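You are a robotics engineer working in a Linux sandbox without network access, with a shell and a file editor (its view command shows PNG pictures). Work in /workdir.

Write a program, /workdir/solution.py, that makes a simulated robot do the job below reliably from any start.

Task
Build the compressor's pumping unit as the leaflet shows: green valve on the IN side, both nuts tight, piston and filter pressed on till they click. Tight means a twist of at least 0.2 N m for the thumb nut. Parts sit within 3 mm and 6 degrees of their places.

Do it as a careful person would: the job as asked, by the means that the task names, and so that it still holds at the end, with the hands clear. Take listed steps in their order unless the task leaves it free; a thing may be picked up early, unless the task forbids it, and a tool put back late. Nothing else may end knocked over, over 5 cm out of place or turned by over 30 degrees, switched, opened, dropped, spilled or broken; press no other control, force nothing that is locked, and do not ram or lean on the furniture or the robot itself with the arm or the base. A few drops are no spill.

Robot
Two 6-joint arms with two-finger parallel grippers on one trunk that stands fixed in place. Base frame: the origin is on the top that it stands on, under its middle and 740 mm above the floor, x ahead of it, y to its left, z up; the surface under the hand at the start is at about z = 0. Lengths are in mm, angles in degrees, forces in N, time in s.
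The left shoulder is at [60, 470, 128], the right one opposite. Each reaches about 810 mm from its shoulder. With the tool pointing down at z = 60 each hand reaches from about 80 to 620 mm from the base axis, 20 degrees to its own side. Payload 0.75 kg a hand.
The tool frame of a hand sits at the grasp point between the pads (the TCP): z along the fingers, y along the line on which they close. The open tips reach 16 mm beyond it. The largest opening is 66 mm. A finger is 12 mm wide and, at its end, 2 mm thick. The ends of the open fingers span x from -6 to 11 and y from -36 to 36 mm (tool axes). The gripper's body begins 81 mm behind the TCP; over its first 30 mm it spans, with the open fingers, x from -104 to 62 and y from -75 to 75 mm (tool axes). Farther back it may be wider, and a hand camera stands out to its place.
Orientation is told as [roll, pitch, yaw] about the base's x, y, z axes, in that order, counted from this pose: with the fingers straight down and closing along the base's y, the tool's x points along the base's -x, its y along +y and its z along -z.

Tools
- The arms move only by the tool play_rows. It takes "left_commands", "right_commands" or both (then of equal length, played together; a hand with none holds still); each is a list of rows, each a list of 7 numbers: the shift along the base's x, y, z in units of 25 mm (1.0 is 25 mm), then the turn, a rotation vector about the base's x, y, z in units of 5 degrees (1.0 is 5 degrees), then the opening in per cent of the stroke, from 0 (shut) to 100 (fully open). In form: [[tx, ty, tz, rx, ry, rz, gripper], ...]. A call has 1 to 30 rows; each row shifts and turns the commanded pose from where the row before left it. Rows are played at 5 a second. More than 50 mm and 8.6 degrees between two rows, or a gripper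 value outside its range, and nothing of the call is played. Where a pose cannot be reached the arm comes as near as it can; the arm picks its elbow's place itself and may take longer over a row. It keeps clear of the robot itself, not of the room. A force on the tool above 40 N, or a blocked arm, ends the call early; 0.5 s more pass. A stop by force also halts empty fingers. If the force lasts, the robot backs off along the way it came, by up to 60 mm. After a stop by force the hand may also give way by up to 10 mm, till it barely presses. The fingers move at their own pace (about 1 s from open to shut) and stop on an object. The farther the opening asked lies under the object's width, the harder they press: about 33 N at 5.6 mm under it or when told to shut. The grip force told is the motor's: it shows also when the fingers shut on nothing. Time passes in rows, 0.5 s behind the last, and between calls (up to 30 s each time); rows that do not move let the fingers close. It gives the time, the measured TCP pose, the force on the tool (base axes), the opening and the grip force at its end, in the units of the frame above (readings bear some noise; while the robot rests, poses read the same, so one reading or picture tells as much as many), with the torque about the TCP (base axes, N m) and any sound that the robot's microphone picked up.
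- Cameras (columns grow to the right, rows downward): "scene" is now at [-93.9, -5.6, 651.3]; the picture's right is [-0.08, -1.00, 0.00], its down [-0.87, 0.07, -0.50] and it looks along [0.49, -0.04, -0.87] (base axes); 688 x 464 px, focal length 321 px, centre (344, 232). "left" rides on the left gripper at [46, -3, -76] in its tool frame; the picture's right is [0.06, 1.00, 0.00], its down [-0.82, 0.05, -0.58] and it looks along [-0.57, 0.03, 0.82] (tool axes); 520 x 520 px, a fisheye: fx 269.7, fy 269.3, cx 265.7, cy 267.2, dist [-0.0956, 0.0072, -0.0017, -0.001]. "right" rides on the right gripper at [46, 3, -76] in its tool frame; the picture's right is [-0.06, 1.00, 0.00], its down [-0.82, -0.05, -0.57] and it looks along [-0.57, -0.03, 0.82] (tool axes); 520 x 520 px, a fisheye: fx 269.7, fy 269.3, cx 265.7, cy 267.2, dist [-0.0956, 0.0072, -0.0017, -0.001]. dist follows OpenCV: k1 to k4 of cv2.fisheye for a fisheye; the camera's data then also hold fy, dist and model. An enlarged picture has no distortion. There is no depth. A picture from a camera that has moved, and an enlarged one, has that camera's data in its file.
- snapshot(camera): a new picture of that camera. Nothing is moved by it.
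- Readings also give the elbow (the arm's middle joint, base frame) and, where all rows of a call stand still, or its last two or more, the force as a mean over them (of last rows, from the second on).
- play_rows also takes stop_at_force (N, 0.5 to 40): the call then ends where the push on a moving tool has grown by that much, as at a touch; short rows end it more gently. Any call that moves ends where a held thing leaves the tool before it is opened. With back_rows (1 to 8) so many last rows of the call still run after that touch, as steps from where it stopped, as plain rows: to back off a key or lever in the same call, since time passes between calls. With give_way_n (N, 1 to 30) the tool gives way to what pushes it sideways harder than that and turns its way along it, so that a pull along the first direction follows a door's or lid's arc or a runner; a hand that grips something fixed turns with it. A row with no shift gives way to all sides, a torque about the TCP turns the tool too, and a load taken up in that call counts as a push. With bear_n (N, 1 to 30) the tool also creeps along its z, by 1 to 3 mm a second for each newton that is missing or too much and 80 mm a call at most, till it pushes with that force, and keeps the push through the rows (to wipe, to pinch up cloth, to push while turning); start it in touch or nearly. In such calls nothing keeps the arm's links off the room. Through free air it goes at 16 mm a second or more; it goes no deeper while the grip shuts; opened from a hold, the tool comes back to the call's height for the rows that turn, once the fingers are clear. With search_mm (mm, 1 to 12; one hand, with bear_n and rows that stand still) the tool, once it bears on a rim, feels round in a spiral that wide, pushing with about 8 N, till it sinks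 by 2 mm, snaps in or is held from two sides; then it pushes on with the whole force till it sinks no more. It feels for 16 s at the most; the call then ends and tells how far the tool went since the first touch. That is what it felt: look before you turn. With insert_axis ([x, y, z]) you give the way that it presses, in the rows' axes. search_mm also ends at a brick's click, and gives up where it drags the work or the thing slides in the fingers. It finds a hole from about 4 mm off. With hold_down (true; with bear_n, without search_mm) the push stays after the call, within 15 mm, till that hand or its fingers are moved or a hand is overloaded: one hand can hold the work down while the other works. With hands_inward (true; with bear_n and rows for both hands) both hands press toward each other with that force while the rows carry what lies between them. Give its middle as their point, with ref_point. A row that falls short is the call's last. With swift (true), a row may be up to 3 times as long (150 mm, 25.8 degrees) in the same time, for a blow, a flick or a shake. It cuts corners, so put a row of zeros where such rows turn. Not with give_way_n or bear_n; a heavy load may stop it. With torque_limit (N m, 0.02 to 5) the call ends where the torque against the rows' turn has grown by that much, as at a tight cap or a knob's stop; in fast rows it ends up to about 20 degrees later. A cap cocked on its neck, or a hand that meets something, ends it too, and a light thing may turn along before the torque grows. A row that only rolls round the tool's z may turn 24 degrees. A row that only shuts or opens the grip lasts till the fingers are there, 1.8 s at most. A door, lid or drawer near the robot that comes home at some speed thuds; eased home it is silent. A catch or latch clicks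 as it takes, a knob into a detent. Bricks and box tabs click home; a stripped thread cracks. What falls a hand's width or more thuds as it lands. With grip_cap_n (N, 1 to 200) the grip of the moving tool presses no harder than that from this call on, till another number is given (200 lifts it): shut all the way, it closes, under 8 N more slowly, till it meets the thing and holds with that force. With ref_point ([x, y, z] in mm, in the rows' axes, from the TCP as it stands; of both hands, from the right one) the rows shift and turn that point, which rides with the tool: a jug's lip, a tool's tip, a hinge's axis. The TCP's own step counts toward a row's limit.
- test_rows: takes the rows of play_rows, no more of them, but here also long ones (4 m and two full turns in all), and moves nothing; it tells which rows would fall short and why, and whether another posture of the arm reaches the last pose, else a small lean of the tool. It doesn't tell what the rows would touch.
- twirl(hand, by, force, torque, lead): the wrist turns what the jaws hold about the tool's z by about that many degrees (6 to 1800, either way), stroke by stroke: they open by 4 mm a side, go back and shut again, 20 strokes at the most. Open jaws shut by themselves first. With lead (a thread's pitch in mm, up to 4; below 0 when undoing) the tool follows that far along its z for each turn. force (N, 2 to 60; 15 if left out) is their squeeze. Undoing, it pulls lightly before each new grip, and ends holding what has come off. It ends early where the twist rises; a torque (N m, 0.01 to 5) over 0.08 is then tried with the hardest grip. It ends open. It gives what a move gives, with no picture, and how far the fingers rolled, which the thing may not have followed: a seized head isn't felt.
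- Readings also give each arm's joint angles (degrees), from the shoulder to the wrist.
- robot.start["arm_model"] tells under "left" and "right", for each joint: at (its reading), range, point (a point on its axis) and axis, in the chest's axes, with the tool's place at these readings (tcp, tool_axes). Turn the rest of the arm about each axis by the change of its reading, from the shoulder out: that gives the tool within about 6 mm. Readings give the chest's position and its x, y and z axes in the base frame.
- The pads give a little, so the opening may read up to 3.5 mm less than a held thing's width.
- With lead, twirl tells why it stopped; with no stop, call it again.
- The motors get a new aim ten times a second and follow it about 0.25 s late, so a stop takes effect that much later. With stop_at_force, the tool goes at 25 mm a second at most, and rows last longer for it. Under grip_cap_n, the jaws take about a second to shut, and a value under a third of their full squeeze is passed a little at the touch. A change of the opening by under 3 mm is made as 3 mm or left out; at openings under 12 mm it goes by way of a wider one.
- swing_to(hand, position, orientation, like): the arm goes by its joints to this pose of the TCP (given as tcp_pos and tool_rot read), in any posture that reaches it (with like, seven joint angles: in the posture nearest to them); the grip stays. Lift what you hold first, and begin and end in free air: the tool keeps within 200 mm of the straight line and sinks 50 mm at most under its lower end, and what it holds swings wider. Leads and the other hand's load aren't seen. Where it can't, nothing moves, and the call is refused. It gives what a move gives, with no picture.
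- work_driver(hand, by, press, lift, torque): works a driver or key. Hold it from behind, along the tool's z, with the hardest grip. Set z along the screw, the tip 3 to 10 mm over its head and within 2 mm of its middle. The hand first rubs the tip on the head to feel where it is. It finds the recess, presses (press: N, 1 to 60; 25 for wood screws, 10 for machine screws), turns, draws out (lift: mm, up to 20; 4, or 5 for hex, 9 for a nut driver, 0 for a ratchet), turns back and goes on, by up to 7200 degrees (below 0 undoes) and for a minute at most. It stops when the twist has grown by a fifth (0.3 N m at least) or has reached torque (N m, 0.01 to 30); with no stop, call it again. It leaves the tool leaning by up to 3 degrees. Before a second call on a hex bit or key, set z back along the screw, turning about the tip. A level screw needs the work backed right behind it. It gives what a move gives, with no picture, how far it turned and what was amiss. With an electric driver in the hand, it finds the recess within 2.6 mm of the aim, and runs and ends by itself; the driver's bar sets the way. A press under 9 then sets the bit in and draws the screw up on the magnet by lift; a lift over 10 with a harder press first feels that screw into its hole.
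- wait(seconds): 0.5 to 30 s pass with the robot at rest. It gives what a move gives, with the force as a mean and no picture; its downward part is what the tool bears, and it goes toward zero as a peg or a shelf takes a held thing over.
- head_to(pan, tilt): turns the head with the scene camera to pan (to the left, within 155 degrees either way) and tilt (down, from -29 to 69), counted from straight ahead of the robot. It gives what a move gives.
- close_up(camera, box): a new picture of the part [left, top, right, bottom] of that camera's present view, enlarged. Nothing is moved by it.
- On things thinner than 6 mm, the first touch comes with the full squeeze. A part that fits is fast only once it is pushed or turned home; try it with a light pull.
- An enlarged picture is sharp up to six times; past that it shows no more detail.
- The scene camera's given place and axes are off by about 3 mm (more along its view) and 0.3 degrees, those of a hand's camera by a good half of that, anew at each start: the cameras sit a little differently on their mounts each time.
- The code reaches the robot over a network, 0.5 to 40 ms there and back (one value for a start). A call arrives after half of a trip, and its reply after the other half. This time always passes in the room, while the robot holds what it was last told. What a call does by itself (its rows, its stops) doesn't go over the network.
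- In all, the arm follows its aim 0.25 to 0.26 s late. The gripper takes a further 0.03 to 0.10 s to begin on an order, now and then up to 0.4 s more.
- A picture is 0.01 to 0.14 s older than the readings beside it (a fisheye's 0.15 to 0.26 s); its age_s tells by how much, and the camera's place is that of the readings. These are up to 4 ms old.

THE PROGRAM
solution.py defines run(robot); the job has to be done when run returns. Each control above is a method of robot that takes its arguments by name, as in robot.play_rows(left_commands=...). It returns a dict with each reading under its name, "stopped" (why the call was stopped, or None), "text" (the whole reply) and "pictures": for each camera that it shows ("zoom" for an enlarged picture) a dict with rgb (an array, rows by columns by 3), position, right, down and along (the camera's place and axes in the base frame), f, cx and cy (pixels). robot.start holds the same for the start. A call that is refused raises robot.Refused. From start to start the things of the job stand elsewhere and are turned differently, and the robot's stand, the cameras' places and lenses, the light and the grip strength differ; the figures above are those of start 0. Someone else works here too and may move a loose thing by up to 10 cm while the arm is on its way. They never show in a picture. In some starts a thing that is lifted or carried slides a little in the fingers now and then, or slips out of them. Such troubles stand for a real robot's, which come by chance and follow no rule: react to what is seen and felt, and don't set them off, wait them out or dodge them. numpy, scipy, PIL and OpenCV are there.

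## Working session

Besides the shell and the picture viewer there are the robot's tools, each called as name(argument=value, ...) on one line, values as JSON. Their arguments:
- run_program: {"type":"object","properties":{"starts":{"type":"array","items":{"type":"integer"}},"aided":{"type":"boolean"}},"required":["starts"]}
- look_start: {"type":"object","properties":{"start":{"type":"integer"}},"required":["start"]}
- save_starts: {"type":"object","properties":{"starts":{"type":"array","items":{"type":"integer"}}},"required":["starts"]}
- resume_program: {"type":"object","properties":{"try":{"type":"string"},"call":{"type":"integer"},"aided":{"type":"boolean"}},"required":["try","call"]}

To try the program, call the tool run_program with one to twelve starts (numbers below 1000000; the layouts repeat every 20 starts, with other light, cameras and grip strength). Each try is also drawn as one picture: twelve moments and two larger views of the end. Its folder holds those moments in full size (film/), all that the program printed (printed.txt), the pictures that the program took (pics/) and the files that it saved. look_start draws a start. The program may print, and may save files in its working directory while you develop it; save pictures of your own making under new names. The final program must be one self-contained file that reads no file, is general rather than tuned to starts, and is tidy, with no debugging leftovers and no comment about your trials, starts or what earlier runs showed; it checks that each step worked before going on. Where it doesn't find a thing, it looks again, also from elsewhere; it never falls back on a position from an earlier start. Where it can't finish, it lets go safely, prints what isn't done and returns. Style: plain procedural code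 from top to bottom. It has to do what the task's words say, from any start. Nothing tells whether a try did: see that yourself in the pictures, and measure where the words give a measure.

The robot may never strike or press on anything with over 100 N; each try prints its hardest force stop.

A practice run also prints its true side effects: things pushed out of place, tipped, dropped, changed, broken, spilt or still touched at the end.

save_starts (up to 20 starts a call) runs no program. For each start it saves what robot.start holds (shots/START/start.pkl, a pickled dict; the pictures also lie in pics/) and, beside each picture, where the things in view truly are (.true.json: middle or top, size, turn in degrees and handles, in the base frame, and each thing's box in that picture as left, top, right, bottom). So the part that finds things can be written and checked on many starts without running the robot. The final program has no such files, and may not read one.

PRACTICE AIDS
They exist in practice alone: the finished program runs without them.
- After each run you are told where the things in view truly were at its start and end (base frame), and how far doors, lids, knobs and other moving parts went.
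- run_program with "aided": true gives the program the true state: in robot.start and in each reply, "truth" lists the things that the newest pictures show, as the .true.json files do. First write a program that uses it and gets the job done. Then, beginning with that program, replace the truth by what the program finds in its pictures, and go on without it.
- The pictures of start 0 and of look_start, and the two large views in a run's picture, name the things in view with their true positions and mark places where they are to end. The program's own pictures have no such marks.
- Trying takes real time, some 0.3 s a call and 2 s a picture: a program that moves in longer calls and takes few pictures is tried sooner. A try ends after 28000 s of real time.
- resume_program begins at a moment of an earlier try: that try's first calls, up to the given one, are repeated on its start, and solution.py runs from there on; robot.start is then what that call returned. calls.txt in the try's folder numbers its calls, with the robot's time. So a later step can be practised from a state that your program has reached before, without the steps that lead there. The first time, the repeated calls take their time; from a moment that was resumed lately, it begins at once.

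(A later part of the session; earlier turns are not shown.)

```bash
cd /workdir; for s in 144 159; do echo "--- $s"; sed -n '/checkpoint 10/,$p' runs/074_start$s/log.txt | grep -v -E "fit crank|gripped|locate" | cut -c1-130 | head -44; done; grep -B4 "missed" runs/074_start144/log.txt | cut -c1-140
```

```text
--- 144
== checkpoint 10 call 924 t 1456.1
filter right leans 61/-29 cost 4.1/8.3 True   t 1456.1 call 925
  settle [-0.8 -0.9  9. ] [ 0.5  0.9 -0.4]
[102]  fit filter [-0.7  6.1  0.4] [8.5 2.7 0.3] [0.83, 0.82] 111
  settle [ 0.7 -0.1  9.4] [ 0.3 -0.6 -1. ]
  sink 9>2.7 5>0.1 left 12.3 [1.0, -0.3, 14.5]
  foot at [ 0.6  1.2 12.5]
  aside [ 38.9 -38.9   0. ] 27 -inf
[104]  fit filter [-0.1  0.1  0.1] [0.2 0.1 0. ] [0.84] 110
  settle [ 2.4 -0.6  8.2] [-1.3 -0.5  0.2] [ 0.2  0.3 -1.6]
  sink 9>2.2 5>0.2 left 12.0 [0.5, -1.6, 14.8]
  foot at [ 0.7  0.3 12.2]
  aside [ 38.9 -38.9   0. ] 27 -inf
[106]  fit filter [ 0.4 -1.2  5.6] [-1.1 -0.2  0. ] [0.81, 0.82] 111
  settle [0.6 1.2 9.2] [ 0.3 -0.3  1.7]
  sink 9>0.2 5>0.0 left 17.5 [0.0, -4.3, 19.8]
  foot at [-0.2  0.5 17.7]
  aside [ 38.9 -38.9   0. ] 27 -inf
[108]  fit filter [-0.   0.3 -0. ] [-0.1 -0.1 -0. ] [0.88] 111
  settle [ 1.2 -0.7  9.2] [-0.7  0.7  1.8] [-0.3  0.7  1.8] [ 0.8 -0.1  1.8]
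  sink 9>0.1 5>0.1 left 17.6 [1.3, -2.5, 18.2]
  foot at [ 1.8  1.3 17.9]
## Trouble with the filter: the filter does not go on
[109]  fit filter [3.7 6.6 0.9] [11.3 -6.4 -0.1] [0.79, 0.8] 111
  sink 9>9.4 16>12.4 5>1.5 5>0.1 left 6.5 [-0.2, 0.7, 24.7]
  down at [-1.5 -0.3  5.6] tips were 39.7
survey cra[147  30] fil[ 205 -145] missing []
filter right leans 15/15 cost 0.2/2.9 True   t 1577.5 call 1011
  settle [ 0.3 -0.1  8.8] [0.2 0.2 1. ]
[112]  fit filter [-0.3 -1.5  0. ] [-0.2 -0.2  0. ] [0.86] 160
  settle [ 0.6 -1.7  5.5] [-0.1 -0.2  5.4] [0.1 0.1 2. ]
  sink 9>8.8 11>7.4 4>-0.0 4>0.2 left 1.7 [0.4, 0.5, 9.8]
  foot at [-1.6 -0.9  1.7]
  settle [ 0.6 -0.4  8.3] [-0.7 -0.3  0.2]
  sink 8>2.8 5>0.3 left 3.0 [2.3, 11.1, 9.2]
  press right 18 [-2.1 -1.1  0.6] [2.8, 5.8, 18.3] lean -15
  >> 1048 play_rows snap
  press right 22 [-0.9 -1.3 -0.5] [2.6, -0.3, 26.6] lean -15
[114]  seated 0.0 [ 0.  -0.   4.2] 0.82 171
== checkpoint 11 call 1051 t 1638.5
--- 159
== checkpoint 10 call 886 t 1337.0
filter right leans 40/-50 cost 1.4/6.7 [ 386. -252.    0.]   t 1337.0 call 887
  settle [-2.6  1.3  9.7] [ 0.2  0.  -0.1]
[100]  fit filter [0.  1.2 1.4] [ 0.3  0.8 -0.4] [0.93] 165
  sink 9>7.7 16>16.0 8>4.9 3>0.0 3>0.1 left 1.3 [-1.4, -1.4, 19.1]
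  down at [-2.7 -1.   0.3] tips were 34.0
filter right leans -10/-10 cost 0.1/1.5 True   t 1377.7 call 909
  settle [-0.1 -1.  10.2] [-1.   0.  -0.5]
[103]  fit filter [ 0.4  1.1 -0.3] [-0.   0.5  0.1] [0.88] 174
  settle [-0.8  0.8 11.1] [ 0.2 -0.2 -0.9]
  sink 9>5.1 5>0.2 5>1.5 left 8.3 [0.5, 0.6, 17.9]
  foot at [-0.9  2.4  8.4]
[105]  fit filter [ 1.2 -2.3  5.7] [-7.2 -4.  -0. ] [0.82, 0.81] 116
  settle [-0.3 -1.1  9.8] [ 0.4 -0.7 -0.3]
  sink 9>9.1 9>1.3 5>0.3 left 5.0 [-1.6, -6.7, 19.4]
  foot at [ 0.5 -1.5  5.1]
[107]  fit filter [-0.8  1.4 -0.4] [1.7 1.1 0.1] [0.84] 140
  settle [ 0.8 -0.8  9.4] [0.3 0.1 0.3]
  >> 952 play_rows snap
  sink 9>8.0 10>3.8 5>0.5 left 4.0 [1.9, -3.3, 17.8]
  foot at [-0.4  1.5  4.1]
  >> 953 play_rows pop
[109]  fit filter [ 0.5 -0.7  0.7] [-0.2 -0.3 -0.1] [0.84] 143
  settle [-0.  -0.3  9.3] [-0.3 -0.5 -1.6]
  sink 9>6.6 10>2.4 left 5.4 [-0.6, -1.6, 16.3]
  foot at [ 0.1 -1.3  5.5]
## Trouble with the filter: the filter does not go on
[110]  fit filter [ 0.1  0.  -1.7] [ 0.1  0.  -0. ] [0.9] 142
  sink 9>9.4 16>16.0 7>0.7 5>1.4 left 2.9 [0.1, -2.8, 34.4]
  down at [-0.9  0.7  1.9] tips were 43.6
survey cra[166 -17] fil[ 170 -215] missing []
filter right leans 10/10 cost 0.1/1.5 True   t 1462.3 call 986
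  settle [-1.2  0.1  8. ] [ 0.2 -0.2  0.9]
[113]  fit filter [-0.5 -1.2 -0.6] [-0.2 -0.3 -0. ] [0.96] 163
  settle [-0.4 -0.2  9.4] [-0.6 -0.1 -1.7] [-0.3 -0.1 -0.7]
  sink 9>6.9 10>7.6 3>-0.0 3>0.0 3>-0.0 left 0.8 [-2.4, -6.8, 16.8]
  foot at [-0.9 -0.7  0.8]
  settle [0.3 0.1 9. ] [-0.4  0.3 -0.2]
  sink 8>3.5 5>0.1 4>0.2 left 2.3 [2.4, 7.8, 12.1]
  >> 1024 play_rows snap
  press right 18 [-0.6 -1.  -1.1] [2.4, 4.0, 19.6] lean -10
[115]  seated 0.0 [-0.2  0.   3.7] 0.91 173
== checkpoint 11 call 1027 t 1519.4
  shift [-21.  -36.4   0. ] 6545.9 []
relocate valve plate ('left', array([278., 144.,   0.]), (1.0), True, 0)
[0]  locate valve plate [0.1 0.3 1. ] 0.88
  settle [0.9 0.3 9.5] [-1.6 -0.3  0.2]
## Trouble with the piston: the fingers have missed the valve plate
```

```bash
cd /workdir; ls; ls dev dev/src; wc -l dev/src/*; cat dev/final.sh; cat dev/ed.py
```

```text
__pycache__
dev
pics
runs
shots
solution.py
start0
dev:
all9.sh
an11.py
an9.py
an9b.py
an9c.py
an9d.py
an9e.py
base0.py
brief.sh
build.sh
bundle.py
drift.py
ed.py
exp1.py
exp10.py
exp11.py
exp12.py
exp13.py
exp14.py
exp15.py
exp16.py
exp17.py
exp18.py
exp19.py
exp2.py
exp20.py
exp3.py
exp4.py
exp5.py
exp6.py
exp7.py
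exp8.py
exp9.py
expF.py
expG.py
expH.py
final.sh
fitkin.py
fitkin2.py
fits.py
gen.py
harness.py
layouts.pkl
lib.py
mc.py
mc2.py
meas.py
pall.sh
settles.py
sol_exp3.py
src
src_072
src_074
steps.py
t1.py
t10.py
t2.py
t3.py
t4.py
t5.py
t50.py
t56.py
t6.py
t7.py
t78.py
t8.py
t9.py
tblock.py
tex.py
tfar.py
tflip.py
tp2.py
tplan.py
truthw.py
tview.py
tview2.py
util.py

dev/src:
10_geometry.py
20_arm.py
30_cameras.py
40_shapes.py
50_edges.py
55_calibrate.py
57_finding.py
60_planning.py
70_handling.py
80_job.py
   98 dev/src/10_geometry.py
  127 dev/src/20_arm.py
  229 dev/src/30_cameras.py
  124 dev/src/40_shapes.py
  108 dev/src/50_edges.py
   56 dev/src/55_calibrate.py
  183 dev/src/57_finding.py
  346 dev/src/60_planning.py
  524 dev/src/70_handling.py
  124 dev/src/80_job.py
 1919 total
#!/bin/bash
# final build: no dev lines, no harness
cd /workdir; cat dev/src/[1-8]*.py | grep -v '#D$' | python3 -c "import sys;print(sys.stdin.read().rstrip())" > solution.py; python3 -m py_compile solution.py; python3 -m pyflakes solution.py 2>/dev/null; wc -l solution.py; grep -n -E "log\(|keep\(|checkpoint|trail\b" solution.py

def sub(p,old,new):
    s=open(p).read(); assert s.count(old)==1,(p,old[:60],s.count(old)); open(p,'w').write(s.replace(old,new))
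def between(p,a,b,new):
    s=open(p).read(); i=s.index(a); j=s.index(b,i) if b else len(s); open(p,'w').write(s[:i]+new+s[j:])
D='/workdir/dev/src/'
G,A,C,S,E_,K,F,P,H,J=[D+n+'.py' for n in '10_geometry 20_arm 30_cameras 40_shapes 50_edges 55_calibrate 57_finding 60_planning 70_handling 80_job'.split()]
```

```bash
cd /workdir; cat dev/src/80_job*
```

```text
# ---------------------------------------------------------------- the job

# The leaflet's steps: the part, its seat toward the IN side and its height, the height at which it first
# meets the pump, and how far over its seat it rests before it is pressed or screwed home.
LEAFLET = [("piston", 0, 72, ROD_TOP, 1), ("liner", 0, 62, 100, 0), ("finned cylinder", 0, DECK, STUD_TOP, 0),
           ("valve plate", 0, 112, STUD_TOP, 0), ("green valve", POCKET_X, 116, 122, 0),
           ("red valve", -POCKET_X, 116, 122, 0), ("head", 0, 122, STUD_TOP, 0),
           ("spacer", STUD_X, 146, STUD_TOP, 0), ("spacer", -STUD_X, 146, STUD_TOP, 0),
           ("nut", STUD_X, 154, STUD_TOP, NUT_TRAVEL), ("nut", -STUD_X, 154, STUD_TOP, NUT_TRAVEL),
           ("filter", 0, 146, 158, 1)]
CLICKING = ("piston", "filter")


def fetch(w, step):
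    """Picks up a part for the step, by way of better places on the bench where needed."""
    for _ in range(8):
        loose = [part for part in w.parts if part.kind == step.kind and part.place == "bench"]
        plans = [(plan, part) for part in loose for plan in [plan_move(w, part, seat_of(w, step))] if plan]
        if not plans and (not loose or SHAPES[step.kind].round):
            raise Setback("there is no %s that a hand can get at" % step.kind)
        if not plans:
            draw_out(w, loose[0])
            look_again(w)
            continue
        plan, part = min(plans, key=lambda way: way[0].total)
        log(step.kind, plan.hand, 'leans %.0f/%.0f' % (lean_of(plan.tool), lean_of(plan.goal @ inv(plan.held))), 'cost %.1f/%.1f' % (plan.cost, plan.total), plan.final or plan.goal[:3, 3], plan.sweep or '', '' if plan.clean else 'rough', 't', w.now['clock'], 'call', _N[0])  #D
        pick_up(w, part, plan)
        if plan.final:
            return part
        set_down(w, part, plan.goal)
    raise Setback("the %s cannot be brought to the pump" % step.kind)


def prepare(w, step):
    """Gets to know the bench. Where the pump stands in its own way, clears its path and shifts it a little."""
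    if w.grain is None:
        survey(w, calibrate(w))
    if not w.inlet_side:
        raise Setback("the crankcase and its labels are not found")
    checkpoint(w, 'cal')  #D
    pick, shift = plan_shift(w) or (None, None)
    if pick:
        for part in in_the_way(w, shift):
            relocate(w, part)
        log('shift', shift, pick.hand, lean_of(pick.tool), 'call', _N[0])  #D
        shift_pump(w, pick, shift)
        look_again(w)
        checkpoint(w, 'shifted')  #D


def mount(w, step):
    """Puts a part on the pump, makes it fast, and checks that it sits."""
    if step.part:
        take_hold_again(w, step)
    else:
        part = fetch(w, step)
        w.clicks = 0
        put_on(w, part, step)
    if step.kind == "nut":
        screw_down(w, step)
    withdraw(w, step)
    hand = press_home(w, step) if step.kind in CLICKING and not w.clicks else step.part.plan.hand
    gap = gap_under(w, hand, step)
    if gap is None or gap > (6.5 if step.kind in CLICKING else 2.5):
        raise Setback("the %s does not sit on its place" % step.kind)
    step.part.pose[2, 3] = seat_of(w, step)[2, 3]
    checkpoint(w, str(w.steps.index(step)))  #D


def clear_hands(w, step):
    """Puts down what a hand still holds, and parks both. A part that was lost over its seat may be on it."""
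    for part in [part for part in w.parts if part.place == "hand"]:
        over_pump = norm((true_pose(w, part.plan.hand) @ part.held - seat_of(w, step))[:2, 3]) < 8
        if holds(w, part):
            if not over_pump:
                draw_in(w, part)
            put_aside(w, part)
        elif over_pump and part.plan.final:
            part.pose, part.place, step.part = part.plan.goal, "pump", part
        else:
            w.parts = others(w, part)
    for hand in SIDE:
        if norm(miss_of(w, hand, park_pose(hand))) > 30:
            set_opening(w, hand, max(w.opening[hand], w.now[hand + "_opening"] + 10))
    park(w, *SIDE)


def persist(w, action, step):
    """Works at an action till it is done. After each setback, everything is looked at anew."""
    for attempt in range(8):
        try:
            if attempt:
                clear_hands(w, step)
                look_again(w)
            action(w, step)
            return True
        except (Setback, ValueError) as trouble:
            print("Trouble with the %s: %s" % (step.kind, str(trouble)[:80]))
            w.setbacks += [true_pose(w, hand) for hand in SIDE]
    return False


def give_up(w, undone):
    """Lowers what a hand could not take elsewhere till it rests, lets go, and tells what is left to do."""
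    for part in [part for part in w.parts if part.place == "hand"]:
        with suppress(Setback):
            sink(w, part.plan.hand, true_pose(w, part.plan.hand)[2, 3])
        with suppress(Setback):
            let_go(w, part)
            nudge(w, part.plan.hand, HOVER * UP)
    print("Not done:", ", ".join(step.kind for step in undone))


def run(robot):
    w = new_world(robot)
    w.steps = [SimpleNamespace(kind=kind, x=x, z=z, entry=entry, rest=rest, part=None)
               for kind, x, z, entry, rest in LEAFLET]
    undone = list(w.steps)
    if persist(w, prepare, undone[0]):
        while undone and persist(w, mount, undone[0]):
            undone.pop(0)
    persist(w, clear_hands, (undone or w.steps)[0])
    if undone:
        give_up(w, undone)
```

```bash
cd /workdir; cat dev/src/70_handling.py
```

```text
# ---------------------------------------------------------------- moving about


def must(reply):
    if reply["stopped"]:
        raise Setback(reply["stopped"])
    return reply


def travel(w, hand, goal, load=None):
    """Lifts the hand, carries it over all that stands in the way, and lowers it onto the goal."""
    heights, start = room(w)[11.0], true_pose(w, hand)
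    points = hand_points(round(w.now[hand + "_opening"]))
    if load:
        points = np.vstack([points, apply(load.held, outline_of(load.kind))])
    for z in np.arange(max(start[2, 3], goal[2, 3]), 420, 15):
        first, last = lifted(hand, start, z), lifted(hand, goal, z)
        if all(clash(heights, apply(T, points)) < -20 for T in [first, *route(hand, first, last, 15)]):
            break
    for _ in range(3):
        now = true_pose(w, hand)[2, 3]
        if now < z - 8:
            must(move(w, hand, *(lifted(hand, start, h) for h in np.arange(z + 5, now + 10, -22)[::-1]), step=35))
    must(move(w, hand, last, step=40))
    must(move(w, hand, *(lifted(hand, goal, h) for h in np.arange(goal[2, 3] + 18, z, 18)[::-1]), goal, rest=2))


def park(w, *hands):
    for hand in hands:
        if norm(miss_of(w, hand, park_pose(hand))) > 30:
            travel(w, hand, park_pose(hand))


def make_way_for(w, hand):
    park(w, *(other for other in SIDE if other != hand))


def miss_of(w, hand, goal):
    return true_pose(w, hand)[:3, 3] - goal[:3, 3]


def settle(w, hand, goal, within):
    """Comes down to a pose in free air.

    The joints stick at small steps and then overshoot, so each try starts from above and mends only part of a miss."""
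    must(move(w, hand, shifted(goal, 9 * UP), step=10))
    trail = [miss_of(w, hand, goal)]  #D
    miss = np.zeros(3)
    for tries in range(6):
        aim = shifted(goal, miss * [0.35, 0.35, 0])
        must(move(w, hand, shifted(aim, 8 * UP), aim, step=5))
        miss, goal = miss_of(w, hand, goal), pose(goal[:3, 3], true_pose(w, hand)[:3, :3])
        trail.append(miss)  #D
        if norm(miss * [1, 1, 0.5]) < within * (1 + tries / 8):
            break
    log('  settle', *trail)  #D
    if norm(miss) > 5:
        raise Setback("the hand cannot get to its place")


def sink(w, hand, depth):
    """Goes straight down by so much, or till something holds the tool up."""
    stage, owed = 9.0, 0.0
    trail = []  #D
    while depth > 0.7 and owed < 9:
        before, stage = true_pose(w, hand)[2, 3], min(stage, depth + 2)
        must(nudge(w, hand, -stage * UP, step=5))
        gain = before - true_pose(w, hand)[2, 3]
        depth, owed = depth - gain, stage - gain + owed * (gain < 2.5)
        trail.append('%.0f>%.1f' % (stage, gain))  #D
        stage = 5.0 if owed > 3 else 16.0
    log('  sink', *trail, 'left %.1f' % depth, w.now[hand + '_ft_force'])  #D


# ---------------------------------------------------------------- looking for the parts


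def solids_of(parts):
    return [planes for part in parts for planes in placed_solids(SHAPES[part.kind].solids, part.pose)]


def others(w, *skipped):
    return [part for part in w.parts if all(part is not other for other in skipped)]


def move_pump(w, motion):
    for part in w.parts:
        if part.place == "pump":
            part.pose = motion @ part.pose


def read_labels(w, paints, eye):
    """Finds the green IN and the red OUT label, which tell the crankcase's front and its inlet's side."""
    patch = np.mgrid[24:47, -46:-37, 7:8].reshape(3, -1).T

    def share(colour, T, side):
        cells = np.rint(cast(eye, apply(T, patch * [side, 1, 1])) - MAP_CORNER).astype(int)
        return paints[colour][tuple(np.clip(cells, 0, np.subtract(MAP_SIZE, 1)).T)].mean()

    score, T, side = max(((share("green", T, side) + share("red", T, -side), T, side)
                          for T in alike("crankcase", w.crankcase.pose) for side in (-1, 1)), key=lambda way: way[0])
    log('  labels', round(score, 2), side)  #D
    if score > 0.5:
        w.crankcase.pose, w.inlet_side = T, side


def find_pump(w, views, paints):
    """Finds the crankcase, and carries along what is mounted on it."""
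    found = max(guesses(views, paints, "crankcase", 0.35), key=lambda guess: guess.merit, default=None)
    if found is None:
        return False
    if w.crankcase is None:
        w.crankcase, w.pump_home, found.place = found, found.pose[:3, 3].copy(), "pump"
        w.parts.append(found)
    T = max(alike("crankcase", found.pose), key=lambda T: T[:3, 0] @ w.crankcase.pose[:3, 0])
    move_pump(w, T @ inv(w.crankcase.pose))
    return True


def missing_kinds(w):
    kinds = [step.kind for step in w.steps]
    for part in others(w, w.crankcase):
        kinds.remove(part.kind)
    return kinds


def take_stock(w, views):
    """Adds what these views of the bench show to the known parts. Returns the colours that are left over."""
    eye, paints = views[0].pose[:3, 3], colours(flatten(views))
    if views[0].hand:
        blank(paints, eye, [apply(views[0].tool, lump) for lump in finger_lumps(views[0].opening)], 4)
    else:
        w.easel = easel_lumps(paints)
    blank(paints, eye, robot_lumps() + w.easel, 2)
    w.pump_seen = w.pump_seen or find_pump(w, views, paints)
    if w.pump_seen and not w.inlet_side:
        read_labels(w, paints, eye)
    blank(paints, eye, [lump for part in w.parts for lump in lumps_at(part.kind, part.pose)], 3)
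    w.parts += identify(views, paints, missing_kinds(w), w.refuted)
    return paints


def look_down_on(w, x, y):
    """Brings a hand's camera over a spot. Returns a wide and an enlarged view, or nothing where no hand reaches."""
    heights = room(w)
    ways = [(awkwardness(w, hand, T, 0, STROKE, heights) + (lean / 30) ** 2, hand, T) for hand in SIDE
            for yaw in range(0, 360, 30) for lean in (-20, 0, 20) for T in [tool_pose([x, y, 230], yaw, lean)]]
    hand, T = first_allowed(w, ways) or (None, None)
    if hand is None:
        return []
    w.opening[hand] = STROKE
    travel(w, hand, T)
    return [sight(w, hand), close_up(w, hand, box((x - 90, x + 90), (y - 90, y + 90), [0]))]


def survey(w, tiles):
    """Finds the pump and every loose part anew: with the head's camera, and what is hidden from it with the hands'."""
    w.parts, w.pump_seen = [part for part in w.parts if part.place == "pump"], False
    paints, eye = take_stock(w, tiles), tiles[0].pose[:3, 3]
    middle = w.crankcase.pose[:2, 3] if w.crankcase else OPEN_BENCH
    behind = unit(middle - eye[:2])
    spots = [middle + 110 * behind + [0, aside] for aside in (0, 70, -70)] + sorted(
        np.mgrid[130:401:135, -450:451:180].reshape(2, -1).T, key=lambda spot: norm(spot - middle))
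    for spot in spots:
        if missing_kinds(w) or not (w.pump_seen and w.inlet_side):
            log('  look for', missing_kinds(w), spot)  #D
            views = look_down_on(w, *spot)
            if views:
                take_stock(w, views)
    blank(paints, eye, robot_lumps() + [lump for part in w.parts for lump in lumps_at(part.kind, part.pose)], 30)
    w.clutter = np.zeros(MAP_SIZE, bool)
    for blob in blobs(list(paints.values()), 400):
        w.clutter[tuple(blob.T)] = True
    log('survey', *['%s%s%s' % (p.kind[:3], p.pose[:2, 3].round().astype(int), 'L' * int(p.pose[2, 2] < .9)) for p in w.parts if p.place == 'bench' or p is w.crankcase], 'missing', missing_kinds(w))  #D


def look_again(w):
    park(w, *SIDE)
    survey(w, bench_tiles(w))


def locate(w, hand, part):
    """Measures a part on the bench with the hand's camera. Returns the motion of its pose."""
    view = close_up(w, hand, np.vstack(lumps_at(part.kind, part.pose)), 16)
    T, share = edge_fit([view], part.kind, part.pose, solids_of(others(w, part)))
    keep(view, visible_edges(view, [(SHAPES[part.kind], T)])); log('  locate', part.kind, (T - part.pose)[:3, 3], round(share, 2))  #D
    if share < 0.6:
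        w.refuted.append((part.kind, part.pose))
        raise Setback("the %s is not where it was" % part.kind)
    return T @ inv(part.pose)


def check_hold(w, hand, part):
    """Measures how the part sits in the fingers."""
    form = SHAPES[part.kind]
    view = close_up(w, hand, np.vstack(lumps_at(part.kind, true_pose(w, hand) @ part.held)), 20)
    motion, share = refit(view, [(form, view.tool @ part.held)], view.tool @ pose(PAD),
                          [2, 0.5, 2, 0.7, 4, 1.5 * (not form.round)])
    if share < 0.5 or not holds(w, part):
        raise Setback("the %s is not held as it should be" % part.kind)
    part.pose = motion @ view.tool @ part.held
    part.held = inv(view.tool) @ part.pose


def locate_pump(w, hand):
    """Measures the pump with the hand's camera; where the load is in the way, from beside it."""
    start, frame, heights = true_pose(w, hand), w.crankcase.pose @ pose([0, 0, 110]), room(w)
    corners = apply(w.crankcase.pose, box((-55, 55), (-35, 35), (DECK, STUD_TOP)))
    marks = [part for part in w.parts if part.place == "pump" and part.kind in ("crankcase", "head")]
    things = [(SHAPES[part.kind], part.pose) for part in marks]

    def blockers(view):
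        return [planes for part in others(w, *marks) for planes in placed_solids(
            SHAPES[part.kind].solids, view.tool @ part.held if part.place == "hand" else part.pose)]

    def worth(step):
        view = wide_view(w, hand)
        view.pose, view.tool, view.opening = shifted(view.pose, step), shifted(start, step), w.now[hand + "_opening"]
        pixels, _, _, slope = edges_in_picture(view, visible_edges(view, things, blockers(view)), frame)
        bounds = project(view, corners)
        slope = slope[np.all((pixels > bounds.min(0)) & (pixels < bounds.max(0)), axis=1), :2]
        sureness = np.linalg.eigvalsh(slope.T @ slope)[0]
        return min(sureness, 40) - norm(step) / 4.5 - 4 * awkwardness(w, hand, view.tool, 0, STROKE, heights)

    step = max([rot([0, 0, angle]) @ [far, 0, 0] for far in (0, 55, 90) for angle in range(0, 360 if far else 1, 45)],
               key=worth)
    log('  aside', step, round(worth(step)), np.round(worth(0 * step))) if step.any() else 0  #D
    if step.any():
        must(move(w, hand, shifted(start, step + 3 * UP), step=20, rest=2))
    view = close_up(w, hand, corners)
    motion, share = refit(view, things, frame, [1.8, 1.8, 0.5, 0, 0, 0.8], blockers(view))
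    if share < 0.53:
        raise Setback("the pump is not where it was")
    move_pump(w, motion)
    if step.any():
        must(move(w, hand, start, step=20))


def seat_of(w, step):
    return w.crankcase.pose @ pose([step.x * w.inlet_side, 0, step.z])


def gap_under(w, hand, step, most=0.0):
    """How far over its seat a hand's camera sees a part on the pump, looking up to so high. None if it doesn't."""
    form, seat, fits = SHAPES[step.kind], seat_of(w, step), []
    corners = [lump + z * UP for lump in lumps_at(step.kind, seat) for z in (0, most)]
    view = close_up(w, hand, np.vstack(corners), 12)
    for z in np.arange(0, most + 3, 6):
        edges = visible_edges(view, [(form, shifted(seat, z * UP))], solids_of(others(w, step.part)))
        motion, share = fit_edges(view, edges, seat, [1.2, 1.2, 2.5, 0, 0, 0.5 * (not form.round)])
        fits.append((share, z + motion[2, 3]))
        keep(view, edges, motion); log('  seated', z, (motion @ seat - seat)[:3, 3], round(share, 2), len(edges))  #D
    share, gap = max(fits)
    return gap if share > 0.55 else None


# ---------------------------------------------------------------- handling the parts


def holds(w, part):
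    return w.now[part.plan.hand + "_opening"] > part.plan.width - 5


def grip(w, part):
    plan = part.plan
    set_opening(w, plan.hand, plan.width - 9)
    if not holds(w, part) or w.now[plan.hand + "_opening"] > plan.width + (2 if plan.clean else 9):
        raise Setback("the fingers have missed the " + part.kind)


def let_go(w, part):
    """Stops bearing down, and opens the fingers."""
    nudge(w, part.plan.hand, 0.5 * UP)
    must(set_opening(w, part.plan.hand, max(part.plan.width + RELEASE, w.now[part.plan.hand + "_opening"] + 6)))


def take(w, part, plan):
    """Measures a part on the bench from above and grips it. Returns the pose that the tool was to have."""
    hand, part.plan = plan.hand, plan
    make_way_for(w, hand)
    w.opening[hand] = plan.opening
    travel(w, hand, shifted(plan.tool, HOVER * UP))
    sight(w, hand)
    motion = locate(w, hand, part)
    part.pose, grasp = motion @ part.pose, motion @ plan.tool
    settle(w, hand, grasp, 1.6)
    grip(w, part)
    log('  gripped', w.now[hand + '_opening'], w.now[hand + '_grip_force'], miss_of(w, hand, grasp))  #D
    return grasp


def pick_up(w, part, plan):
    grasp = take(w, part, plan)
    slip = inv(true_pose(w, plan.hand)) @ grasp
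    part.held = pose(slip[:3, 3] * [1, 0, 1], rot(rotvec(slip[:3, :3]) * [0, 1, 0])) @ plan.held
    part.place, part.home = "hand", part.pose
    must(move(w, plan.hand, shifted(grasp, HOVER * UP), step=10, rest=2))


def draw_in(w, part):
    """Where a load is too far out for the shoulder, the elbow lifts it and the wrist curls it inward."""
    hand, q = part.plan.hand, read_joints(w, part.plan.hand)
    if shoulder_torque(hand, read_pose(w, hand), q, part.plan.load) > EASY_TORQUE + 1:
        T = forward(hand, q - [0, 0, 10, 0, 0, 0])
        wrist = shoulder(hand) + wrist_of(hand, T)
        curl = screw(np.r_[wrist, min(45, 122 - q[4]) * unit(np.cross(UP, wrist_of(hand, T)))]) @ pose(-wrist)
        must(play(w, hand, rows_of(w, hand, [read_pose(w, hand), T, *route(hand, T, curl @ T)])))


def set_down(w, part, place):
    """Lowers the held part till it stands on the bench, or the fingertips nearly do, and lets go."""
    hand = part.plan.hand
    travel(w, hand, shifted(place @ inv(part.held), HOVER * UP), part)
    with suppress(Setback):
        check_hold(w, hand, part)
    goal = place @ inv(part.held)
    if strain(w, hand, goal) < np.inf:
        must(move(w, hand, shifted(goal, 30 * UP), step=10))
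    tips = apply(true_pose(w, hand), hand_points(round(w.now[hand + "_opening"])))[:, 2].min()
    with suppress(Setback):
        sink(w, hand, min((true_pose(w, hand) @ part.held - place)[2, 3] + 1, tips - 2))
    off = (true_pose(w, hand) @ part.held - place)[:3, 3]
    log('  down at', off, 'tips were %.1f' % tips)  #D
    if off[2] > 12:
        raise Setback("the %s cannot be set down" % part.kind)
    part.pose, part.place = shifted(place, off * [1, 1, 0]), "bench"
    let_go(w, part)
    must(nudge(w, hand, (HOVER + 5) * UP, step=10))


def put_aside(w, part):
    """Sets the held part down on a clear place, or else where it came from."""
    heights = room(w)
    places = resting_places(w, part, dict.fromkeys(SIDE, 0.0), heights)
    place = best_resting(w, part.plan.hand, part.plan, places, heights)[1]
    set_down(w, part, part.home if place is None else place)


def relocate(w, part):
    """Moves a part on the bench to a better place away from the pump, if there is a way to."""
    plan = plan_move(w, part)
    log('relocate', part.kind, plan and (plan.hand, plan.goal[:3, 3], plan.goal[2, 2].round(), plan.clean, round(lean_of(plan.tool))))  #D
    if plan:
        pick_up(w, part, plan)
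        set_down(w, part, plan.goal)


def shift_pump(w, pick, shift):
    """Draws the crankcase over the bench by its rod."""
    grasp = take(w, w.crankcase, pick)
    must(move(w, pick.hand, shifted(grasp, shift + UP), step=4, rest=2))
    let_go(w, w.crankcase)
    must(nudge(w, pick.hand, 100 * UP, step=10))
    move_pump(w, pose(shift))


def over_seat(step):
    """How far over its seat a part passes clear of the studs."""
    return (STUD_TOP + 20 - step.z) * UP


def put_on(w, part, step):
    """Brings the held part down onto its seat, and keeps hold of it. Where it catches, the next try aims aside."""
    hand, seat, aside = part.plan.hand, inv(w.crankcase.pose) @ part.plan.goal, np.zeros(3)
    most_above, most_aside = (1.5, 2.5) if step.kind == "nut" else (3, 4)
    for _ in range(4):
        travel(w, hand, shifted(w.crankcase.pose @ seat @ inv(part.held), over_seat(step)), part)
        sight(w, hand)
        locate_pump(w, hand)
        check_hold(w, hand, part)
        goal = shifted(w.crankcase.pose @ seat @ inv(part.held), aside)
        settle(w, hand, shifted(goal, (step.entry - step.z + 4) * UP), 1.0)
        sink(w, hand, miss_of(w, hand, goal)[2] - max(step.rest - 2, 0))
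        off = (true_pose(w, hand) @ part.held)[:3, 3] - seat_of(w, step)[:3, 3]
        log('  foot at', off)  #D
        if off[2] < step.rest + most_above and norm(off[:2]) < most_aside:
            part.pose, part.place, step.part = shifted(w.crankcase.pose @ seat, step.rest * UP), "pump", part
            return
        aside = -1.2 * unit(rot([0, 0, 35]) @ off * [1, 1, 0])
    raise Setback("the %s does not go on" % part.kind)


def take_hold_again(w, step):
    """Grips a part that was left on the pump, and sets it as far down as it goes by itself."""
    part, hand = step.part, step.part.plan.hand
    make_way_for(w, hand)
    w.opening[hand] = min(STROKE, part.plan.width + RELEASE)
    travel(w, hand, shifted(part.pose @ inv(part.plan.held), over_seat(step)))
    sight(w, hand)
    locate_pump(w, hand)
    gap = gap_under(w, hand, step, step.entry - step.z)
    if gap is None:
        w.parts, step.part = others(w, part), None
        raise Setback("the %s is not on the pump" % step.kind)
    part.pose[2, 3] = seat_of(w, step)[2, 3] + gap
    settle(w, hand, part.pose @ inv(part.plan.held), 1.2)
    grip(w, part)
    sink(w, hand, gap - step.rest)
    part.pose[2, 3] -= max(gap - step.rest, 0)


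def withdraw(w, step):
    """Lets go of a part on the pump and lifts the hand off it."""
    let_go(w, step.part)
    must(nudge(w, step.part.plan.hand, over_seat(step) + 5 * UP, step=15, rest=2))


def bear_on(w, hand, touch):
    """Brings the shut fingertips down onto something."""
    set_opening(w, hand, 0)
    settle(w, hand, shifted(touch, 4 * UP), 1.2)
    sink(w, hand, 6)


def draw_out(w, part):
    """Draws a block that no hand can grip toward the open bench, with the fingertips in one of its stud holes."""
    hand, touch = pressing_pose(w, part, HOVER, (-STUD_X, STUD_X), 60)
    heights, outline = room(w, part)[3.0], apply(part.pose, outline_of(part.kind)) + 2 * UP
    shifts = [rot([0, 0, angle]) @ [far, 0, 0] for far in (25, 50) for angle in range(0, 360, 15)]
    shifts = [shift for shift in shifts
              if clash(heights, outline + shift) < 0 and strain(w, hand, shifted(touch, shift)) < np.inf]
    shift = min(shifts, key=lambda shift: norm(((part.pose[:3, 3] + shift)[:2] - OPEN_BENCH) * [1, 0.5]))
    log('draw out', part.kind, hand, round(lean_of(touch)), touch[:3, 3], shift)  #D
    w.opening[hand] = STROKE
    travel(w, hand, shifted(touch, HOVER * UP))
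    sight(w, hand)
    bear_on(w, hand, locate(w, hand, part) @ touch)
    must(nudge(w, hand, shift, step=4))
    log('  drawn', w.now[hand + '_ft_force'], miss_of(w, hand, shifted(touch, shift)))  #D
    must(nudge(w, hand, (HOVER + 10) * UP, step=10))


def press_home(w, step):
    """Presses on a part's top with shut fingertips, harder and harder till it clicks. Returns the hand that did."""
    rise = STUD_TOP + 10 - step.z
    hand, touch = pressing_pose(w, step.part, rise, [0], 30, step.part.plan.hand)
    above, touch = shifted(touch, rise * UP), inv(w.crankcase.pose) @ touch
    w.opening[hand] = STROKE
    travel(w, hand, above)
    sight(w, hand)
    locate_pump(w, hand)
    touch = w.crankcase.pose @ touch
    bear_on(w, hand, touch)
    for force in (18, 22, 26, 30):
        if not w.clicks:
            stand_still(w, hand, 6, bear_n=force, insert_axis=[0, 0, -1])
            log('  press', hand, force, miss_of(w, hand, touch), w.now[hand + '_ft_force'], 'lean %.0f' % lean_of(touch))  #D
    must(move(w, hand, shifted(touch, 25 * UP), above, step=15))
    set_opening(w, hand, STROKE)
    if not w.clicks:
        raise Setback("the %s has not clicked" % step.kind)
    return hand


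def swing(w, hand, T, axis, first, last, pace=22.0, **options):
    """Takes the tool round an upright axis, from one angle past the pose T to another, sinking as the thread does."""
    radius = norm((T[:3, 3] - WRIST_TO_TCP * T[:3, 2] - axis)[:2])
    count = int(np.ceil(abs(last - first) / min(pace, 570 / radius)))
    goals = [pose(axis) @ screw([0, 0, PITCH * angle / 360, 0, 0, angle]) @ pose(-axis) @ T
             for angle in np.linspace(first, last, count + 1)[1:]]
    return move(w, hand, *goals, swift=True, **options)


def stroke(w, nut, angles, pace, limit, pull=0.0):
    """Turns the held nut clockwise by way of these angles, up to a torque. Returns the hardest twist that it felt."""
    hand, twist = nut.plan.hand, 0.0
    start = shifted(true_pose(w, hand), pull)
    for first, last in zip(angles, angles[1:]):
        reply = swing(w, hand, start, nut.pose[:3, 3] + pull, -first, -last, pace, rest=0, torque_limit=limit)
        if "torque" in (reply["stopped"] or ""):
            return limit
        twist = max(twist, must(reply)[hand + "_ft_torque"][2] - WRIST_FRICTION)
    return twist


def new_grip(w, step):
    """Lets go of the nut, turns the hand back above it, finds it anew and grips it."""
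    nut, hand = step.part, step.part.plan.hand
    angle = (20 - rotvec((true_pose(w, hand) @ nut.plan.held @ inv(nut.pose))[:3, :3])[2]) % 360 - 20
    nut.pose[2, 3] = max(nut.pose[2, 3] - PITCH * angle / 360, seat_of(w, step)[2, 3])
    let_go(w, nut)
    must(nudge(w, hand, 22 * UP, step=10))
    must(swing(w, hand, shifted(nut.pose @ inv(nut.plan.held), 20 * UP), nut.pose[:3, 3], -max(angle, 5), 0, rest=3))
    motion = locate(w, hand, nut)
    move_pump(w, pose(motion[:3, 3] * [1, 1, 0]))
    nut.pose[2, 3] += motion[2, 3] / 2
    settle(w, hand, shifted(nut.pose @ inv(nut.plan.held), -2 * UP), 1.4)
    grip(w, nut)


def turn_over(w, step):
    """Takes the held nut off its stud, and stands it on the bench the other way up, by quarter turns."""
    checkpoint(w, 'flip')  #D
    nut, step.part = step.part, None
    nut.place, nut.held = "hand", inv(true_pose(w, nut.plan.hand)) @ nut.pose
    must(nudge(w, nut.plan.hand, over_seat(step), step=5))
    put_aside(w, nut)
    nut.pose = nut.pose @ screw([0, 0, SHAPES["nut"].height, 0, 180, 0])
    for _ in range(4):
        if nut.pose[2, 2] < 0.9:
            relocate(w, nut)


def screw_down(w, step):
    """Runs the held nut down its stud, then wrings it slowly: the weaker the fingers' hold, the more often.

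    The strokes pull against the way that the pump has crept. A nut that is upside down finds no thread."""
    nut, twists, home = step.part, [], step.part.pose[:3, 3].copy()
    needed, idle = 360 * NUT_TRAVEL / PITCH, 0
    for _ in range(18 + int(needed / nut.plan.sweep)):
        if twists:
            twist = stroke(w, nut, range(0, 37, 6), 0.5, 2 * TIGHT)
        else:
            crept = (nut.pose[:3, 3] - home) * [1, 1, 0]
            twist = stroke(w, nut, [0, nut.plan.sweep], 22.0, SEATED, -unit(crept) * min(norm(crept) / 2, 4))
        twists, idle = (twists + [twist], 0) if twist >= SEATED else ([], idle + nut.plan.sweep)
        log('  twist %.2f' % twist, 'z %.1f' % nut.pose[2, 3], (inv(true_pose(w, nut.plan.hand)) @ nut.pose)[:3, 3], w.now[nut.plan.hand + '_opening'], w.now[nut.plan.hand + '_grip_force'], truth_of(w, nut))  #D
        if len(twists) > 3 and max(twists) >= TIGHT and np.median(twists[1:]) + 0.02 * len(twists) >= 1.6 * TIGHT:
            return
        new_grip(w, step)
        if idle > 1.3 * needed:
            turn_over(w, step)
            break
    raise Setback("the nut does not get tight")
```

```bash
cd /workdir; cat dev/src/10_geometry.py dev/src/20_arm.py
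```

```text
"""Builds the compressor's pumping unit as its leaflet shows.

The arms are first calibrated on the grain of the bench. The parts are found by colour and outline, and each
is measured again from the hand before it is gripped and before it is put on. Every step is checked by sight,
touch or sound; after a setback the bench is looked at anew. The job itself is at the end of the file.
"""
import re
from contextlib import suppress
from functools import cache
from itertools import product
from types import SimpleNamespace

import cv2
import numpy as np
from scipy.ndimage import gaussian_filter1d
from scipy.optimize import least_squares
from scipy.spatial import ConvexHull
from scipy.spatial.transform import Rotation

# ---------------------------------------------------------------- poses and kinematics
# Lengths are in mm, angles in degrees; a pose is a 4 x 4 matrix.

SIDE = {"left": 1.0, "right": -1.0}
DOWN = np.diag([-1.0, 1.0, -1.0])
UP = np.array([0.0, 0.0, 1.0])
ELBOW_OFFSET, LINK, WRIST_TO_TCP = 59.55, 300.0, 199.7
JOINT_1_END = 75.9
inv = np.linalg.inv
norm = np.linalg.norm


def rot(vector):
    return cv2.Rodrigues(np.radians(np.asarray(vector, float)))[0]


def rotvec(matrix):
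    return np.degrees(Rotation.from_matrix(matrix).as_rotvec())


def pose(position=(0, 0, 0), matrix=np.eye(3)):
    T = np.eye(4)
    T[:3, :3], T[:3, 3] = matrix, position
    return T


def screw(six):
    """The pose of a shift and a rotation vector."""
    return pose(six[:3], rot(six[3:]))


def shifted(T, by):
    return pose(T[:3, 3] + by, T[:3, :3])


def apply(T, points):
    return np.asarray(points, float) @ T[:3, :3].T + T[:3, 3]


def unit(v):
    return v / (norm(v, axis=-1, keepdims=True) + 1e-12)


def shoulder(hand):
    return np.array([60.0, 470.0 * SIDE[hand], 128.0])


def forward(hand, q):
    """The tool's pose at six joint angles."""
    s = SIDE[hand]
    R = rot([0, 0, -s * q[0]]) @ rot([0, q[1], 0])
    p = shoulder(hand) + R @ [ELBOW_OFFSET, 0, LINK]
    R = R @ rot([0, q[2], 0])
    p = p + R @ [0, 0, LINK]
    R = R @ rot([0, 0, -s * q[3]]) @ rot([0, q[4], 0]) @ rot([0, 0, -s * q[5]])
    return pose(p + R @ [0, 0, WRIST_TO_TCP], R)


def inverse(hand, T):
    """The elbow-up joint angles for a tool pose; out of reach, those of the stretched arm."""
    s = SIDE[hand]
    wrist = T[:3, 3] - WRIST_TO_TCP * T[:3, 2] - shoulder(hand)
    upper, d = np.hypot(ELBOW_OFFSET, LINK), norm(wrist)
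    azimuth = np.degrees(np.arctan2(wrist[1], wrist[0]))
    slope = np.degrees(np.arctan2(np.hypot(*wrist[:2]), wrist[2]))
    a = np.degrees(np.arccos(np.clip((upper ** 2 + d * d - LINK ** 2) / (2 * upper * d), -1, 1)))
    b = np.degrees(np.arccos(np.clip((LINK ** 2 + d * d - upper ** 2) / (2 * LINK * d), -1, 1)))
    q2 = slope - a - np.degrees(np.arctan2(ELBOW_OFFSET, LINK))
    M = (rot([0, 0, azimuth]) @ rot([0, slope + b, 0])).T @ T[:3, :3]
    q4, q5, q6 = np.degrees([np.arctan2(M[1, 2], M[0, 2]), np.arccos(np.clip(M[2, 2], -1, 1)),
                             np.arctan2(M[2, 1], -M[2, 0])])
    return np.array([-s * azimuth, q2, slope + b - q2, -s * q4, q5, -s * q6])


def tool_pose(position, yaw, lean=0.0):
    """Fingers down, turned by yaw, their tips leaning away from the camera's side by lean."""
    return pose(position, rot([0, 0, yaw]) @ rot([0, -lean, 0]) @ DOWN)


# ---------------------------------------------------------------- arms
# The readings come from the motors. w.error[hand] holds what makes them true: six joint
# offsets, the pose of the arm's foot, and the pose of the camera on its mount.

STROKE = 66.0


class Setback(Exception):
    """A step did not go as planned."""


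def call(w, name, **arguments):
    """Calls the robot, keeps the newest readings and counts the clicks."""
    try:
        reply = getattr(w.robot, name)(**arguments)
    except w.robot.Refused as refusal:
        raise Setback(str(refusal)) from refusal
    if "left_tcp_pos" in reply:
        w.now = reply
    w.clicks += bool(re.search("snap|click", str(reply.get("heard"))))
    return reply


def read_pose(w, hand):
    turn = Rotation.from_euler("xyz", w.now[hand + "_tool_rot"], degrees=True).as_matrix()
    return pose(w.now[hand + "_tcp_pos"], turn @ DOWN)


def read_joints(w, hand):
    return np.delete(np.array(w.now[hand + "_joint angles"], float), 2)


def correction(hand, q, error):
    """What carries a pose that was read at the joint angles q into the true one."""
    return screw(error[6:12]) @ forward(hand, q + error[:6]) @ inv(forward(hand, q))


def true_pose(w, hand):
    return correction(hand, read_joints(w, hand), w.error[hand]) @ read_pose(w, hand)


def joints_for(w, hand, T):
    """The joint readings at which the tool truly has the pose T."""
    return inverse(hand, inv(screw(w.error[hand][6:12])) @ T) - w.error[hand][:6]


def reading_for(w, hand, T):
    """The pose that is read where the tool truly has the pose T, or is as near to it as the first joint turns."""
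    q = joints_for(w, hand, T)
    return forward(hand, [min(q[0], JOINT_1_END), *q[1:]])


def wrist_of(hand, T):
    return T[:3, 3] - WRIST_TO_TCP * T[:3, 2] - shoulder(hand)


def route(hand, start, goal, step=30.0, turn=7.5):
    """Poses from start to goal, the wrist on an arc round the shoulder, each within a step and a turn of the last."""
    qa, qb = inverse(hand, start), inverse(hand, goal)
    polar = np.array([[np.hypot(x, y), np.arctan2(y, x), T[2, 3]]
                      for T in (start, goal) for x, y, _ in [wrist_of(hand, T)]])

    def at(t):
        r, azimuth, z = polar[0] + t * (polar[1] - polar[0])
        R = forward(hand, qa + t * (qb - qa))[:3, :3]
        x, y, _ = shoulder(hand) + [r * np.cos(azimuth), r * np.sin(azimuth), 0] + WRIST_TO_TCP * R[:, 2]
        return pose([x, y, z], R)

    probe = [at(t) for t in np.linspace(0, 1, 9)]
    rate = max(max(norm(B[:3, 3] - A[:3, 3]) / step, norm(rotvec(B[:3, :3] @ A[:3, :3].T)) / turn)
               for A, B in zip(probe, probe[1:]))
    rows = max(1, int(np.ceil(8 * rate - 0.01)))
    return [at(k / rows) for k in range(1, rows)] + [goal]


def rows_of(w, hand, path):
    """The rows that step from each pose of a path to the next."""
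    return [[*map(float, np.r_[(B[:3, 3] - A[:3, 3]) / 25, rotvec(B[:3, :3] @ A[:3, :3].T) / 5]),
             100.0 * w.opening[hand] / STROKE] for A, B in zip(path, path[1:])]


def play(w, hand, rows, **options):
    """Plays any number of rows, halving those that are too long. Returns the last reply."""
    longest = 3 if options.get("swift") else 1
    halves = [int(max(norm(row[:3]) / 1.95, norm(row[3:6]) / 1.7) / longest) + 1 for row in rows]
    rows = [[value / n for value in row[:6]] + row[6:] for row, n in zip(rows, halves) for _ in range(n)]
    for first in range(0, len(rows), 30):
        reply = call(w, "play_rows", **{hand + "_commands": rows[first:first + 30]}, **options)
        if reply["stopped"]:
            w.turning[hand] *= "the force on the tool" not in reply["stopped"]
            break
    return reply


def stand_still(w, hand, rows, **options):
    return play(w, hand, rows_of(w, hand, [np.eye(4)] * (rows + 1)), **options)


def friction_lag(hand, q):
    """How far each moving joint trails its command."""
    return np.array([0.15, 0.06 + norm(wrist_of(hand, forward(hand, q))[:2]) / 645, 0.42, 0.12, 0.22, 0.17])


def move(w, hand, *goals, step=30.0, rest=1, **options):
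    """Moves the tool through true poses. Each joint's command leads by its lag, the way that it turns."""
    poses = [read_pose(w, hand)]
    for goal in goals:
        poses += route(hand, poses[-1], reading_for(w, hand, goal), step,
                       25.0 if options.get("swift") else 7.5)
    path, before = [], inverse(hand, poses[0])
    for T in poses:
        q = inverse(hand, T)
        w.turning[hand], before = np.clip(w.turning[hand] + (q - before) / 0.08, -1, 1), q
        path.append(forward(hand, q + w.turning[hand] * friction_lag(hand, q)) @ inv(forward(hand, q)) @ T)
    return play(w, hand, rows_of(w, hand, path + path[-1:] * rest), **options)


def nudge(w, hand, shift, **options):
    """Shifts the command, whatever the tool leans on."""
    return move(w, hand, shifted(true_pose(w, hand), shift), **options)


def set_opening(w, hand, width, **options):
    w.opening[hand] = float(np.clip(width, 0, STROKE))
    return stand_still(w, hand, 1, **options)
```

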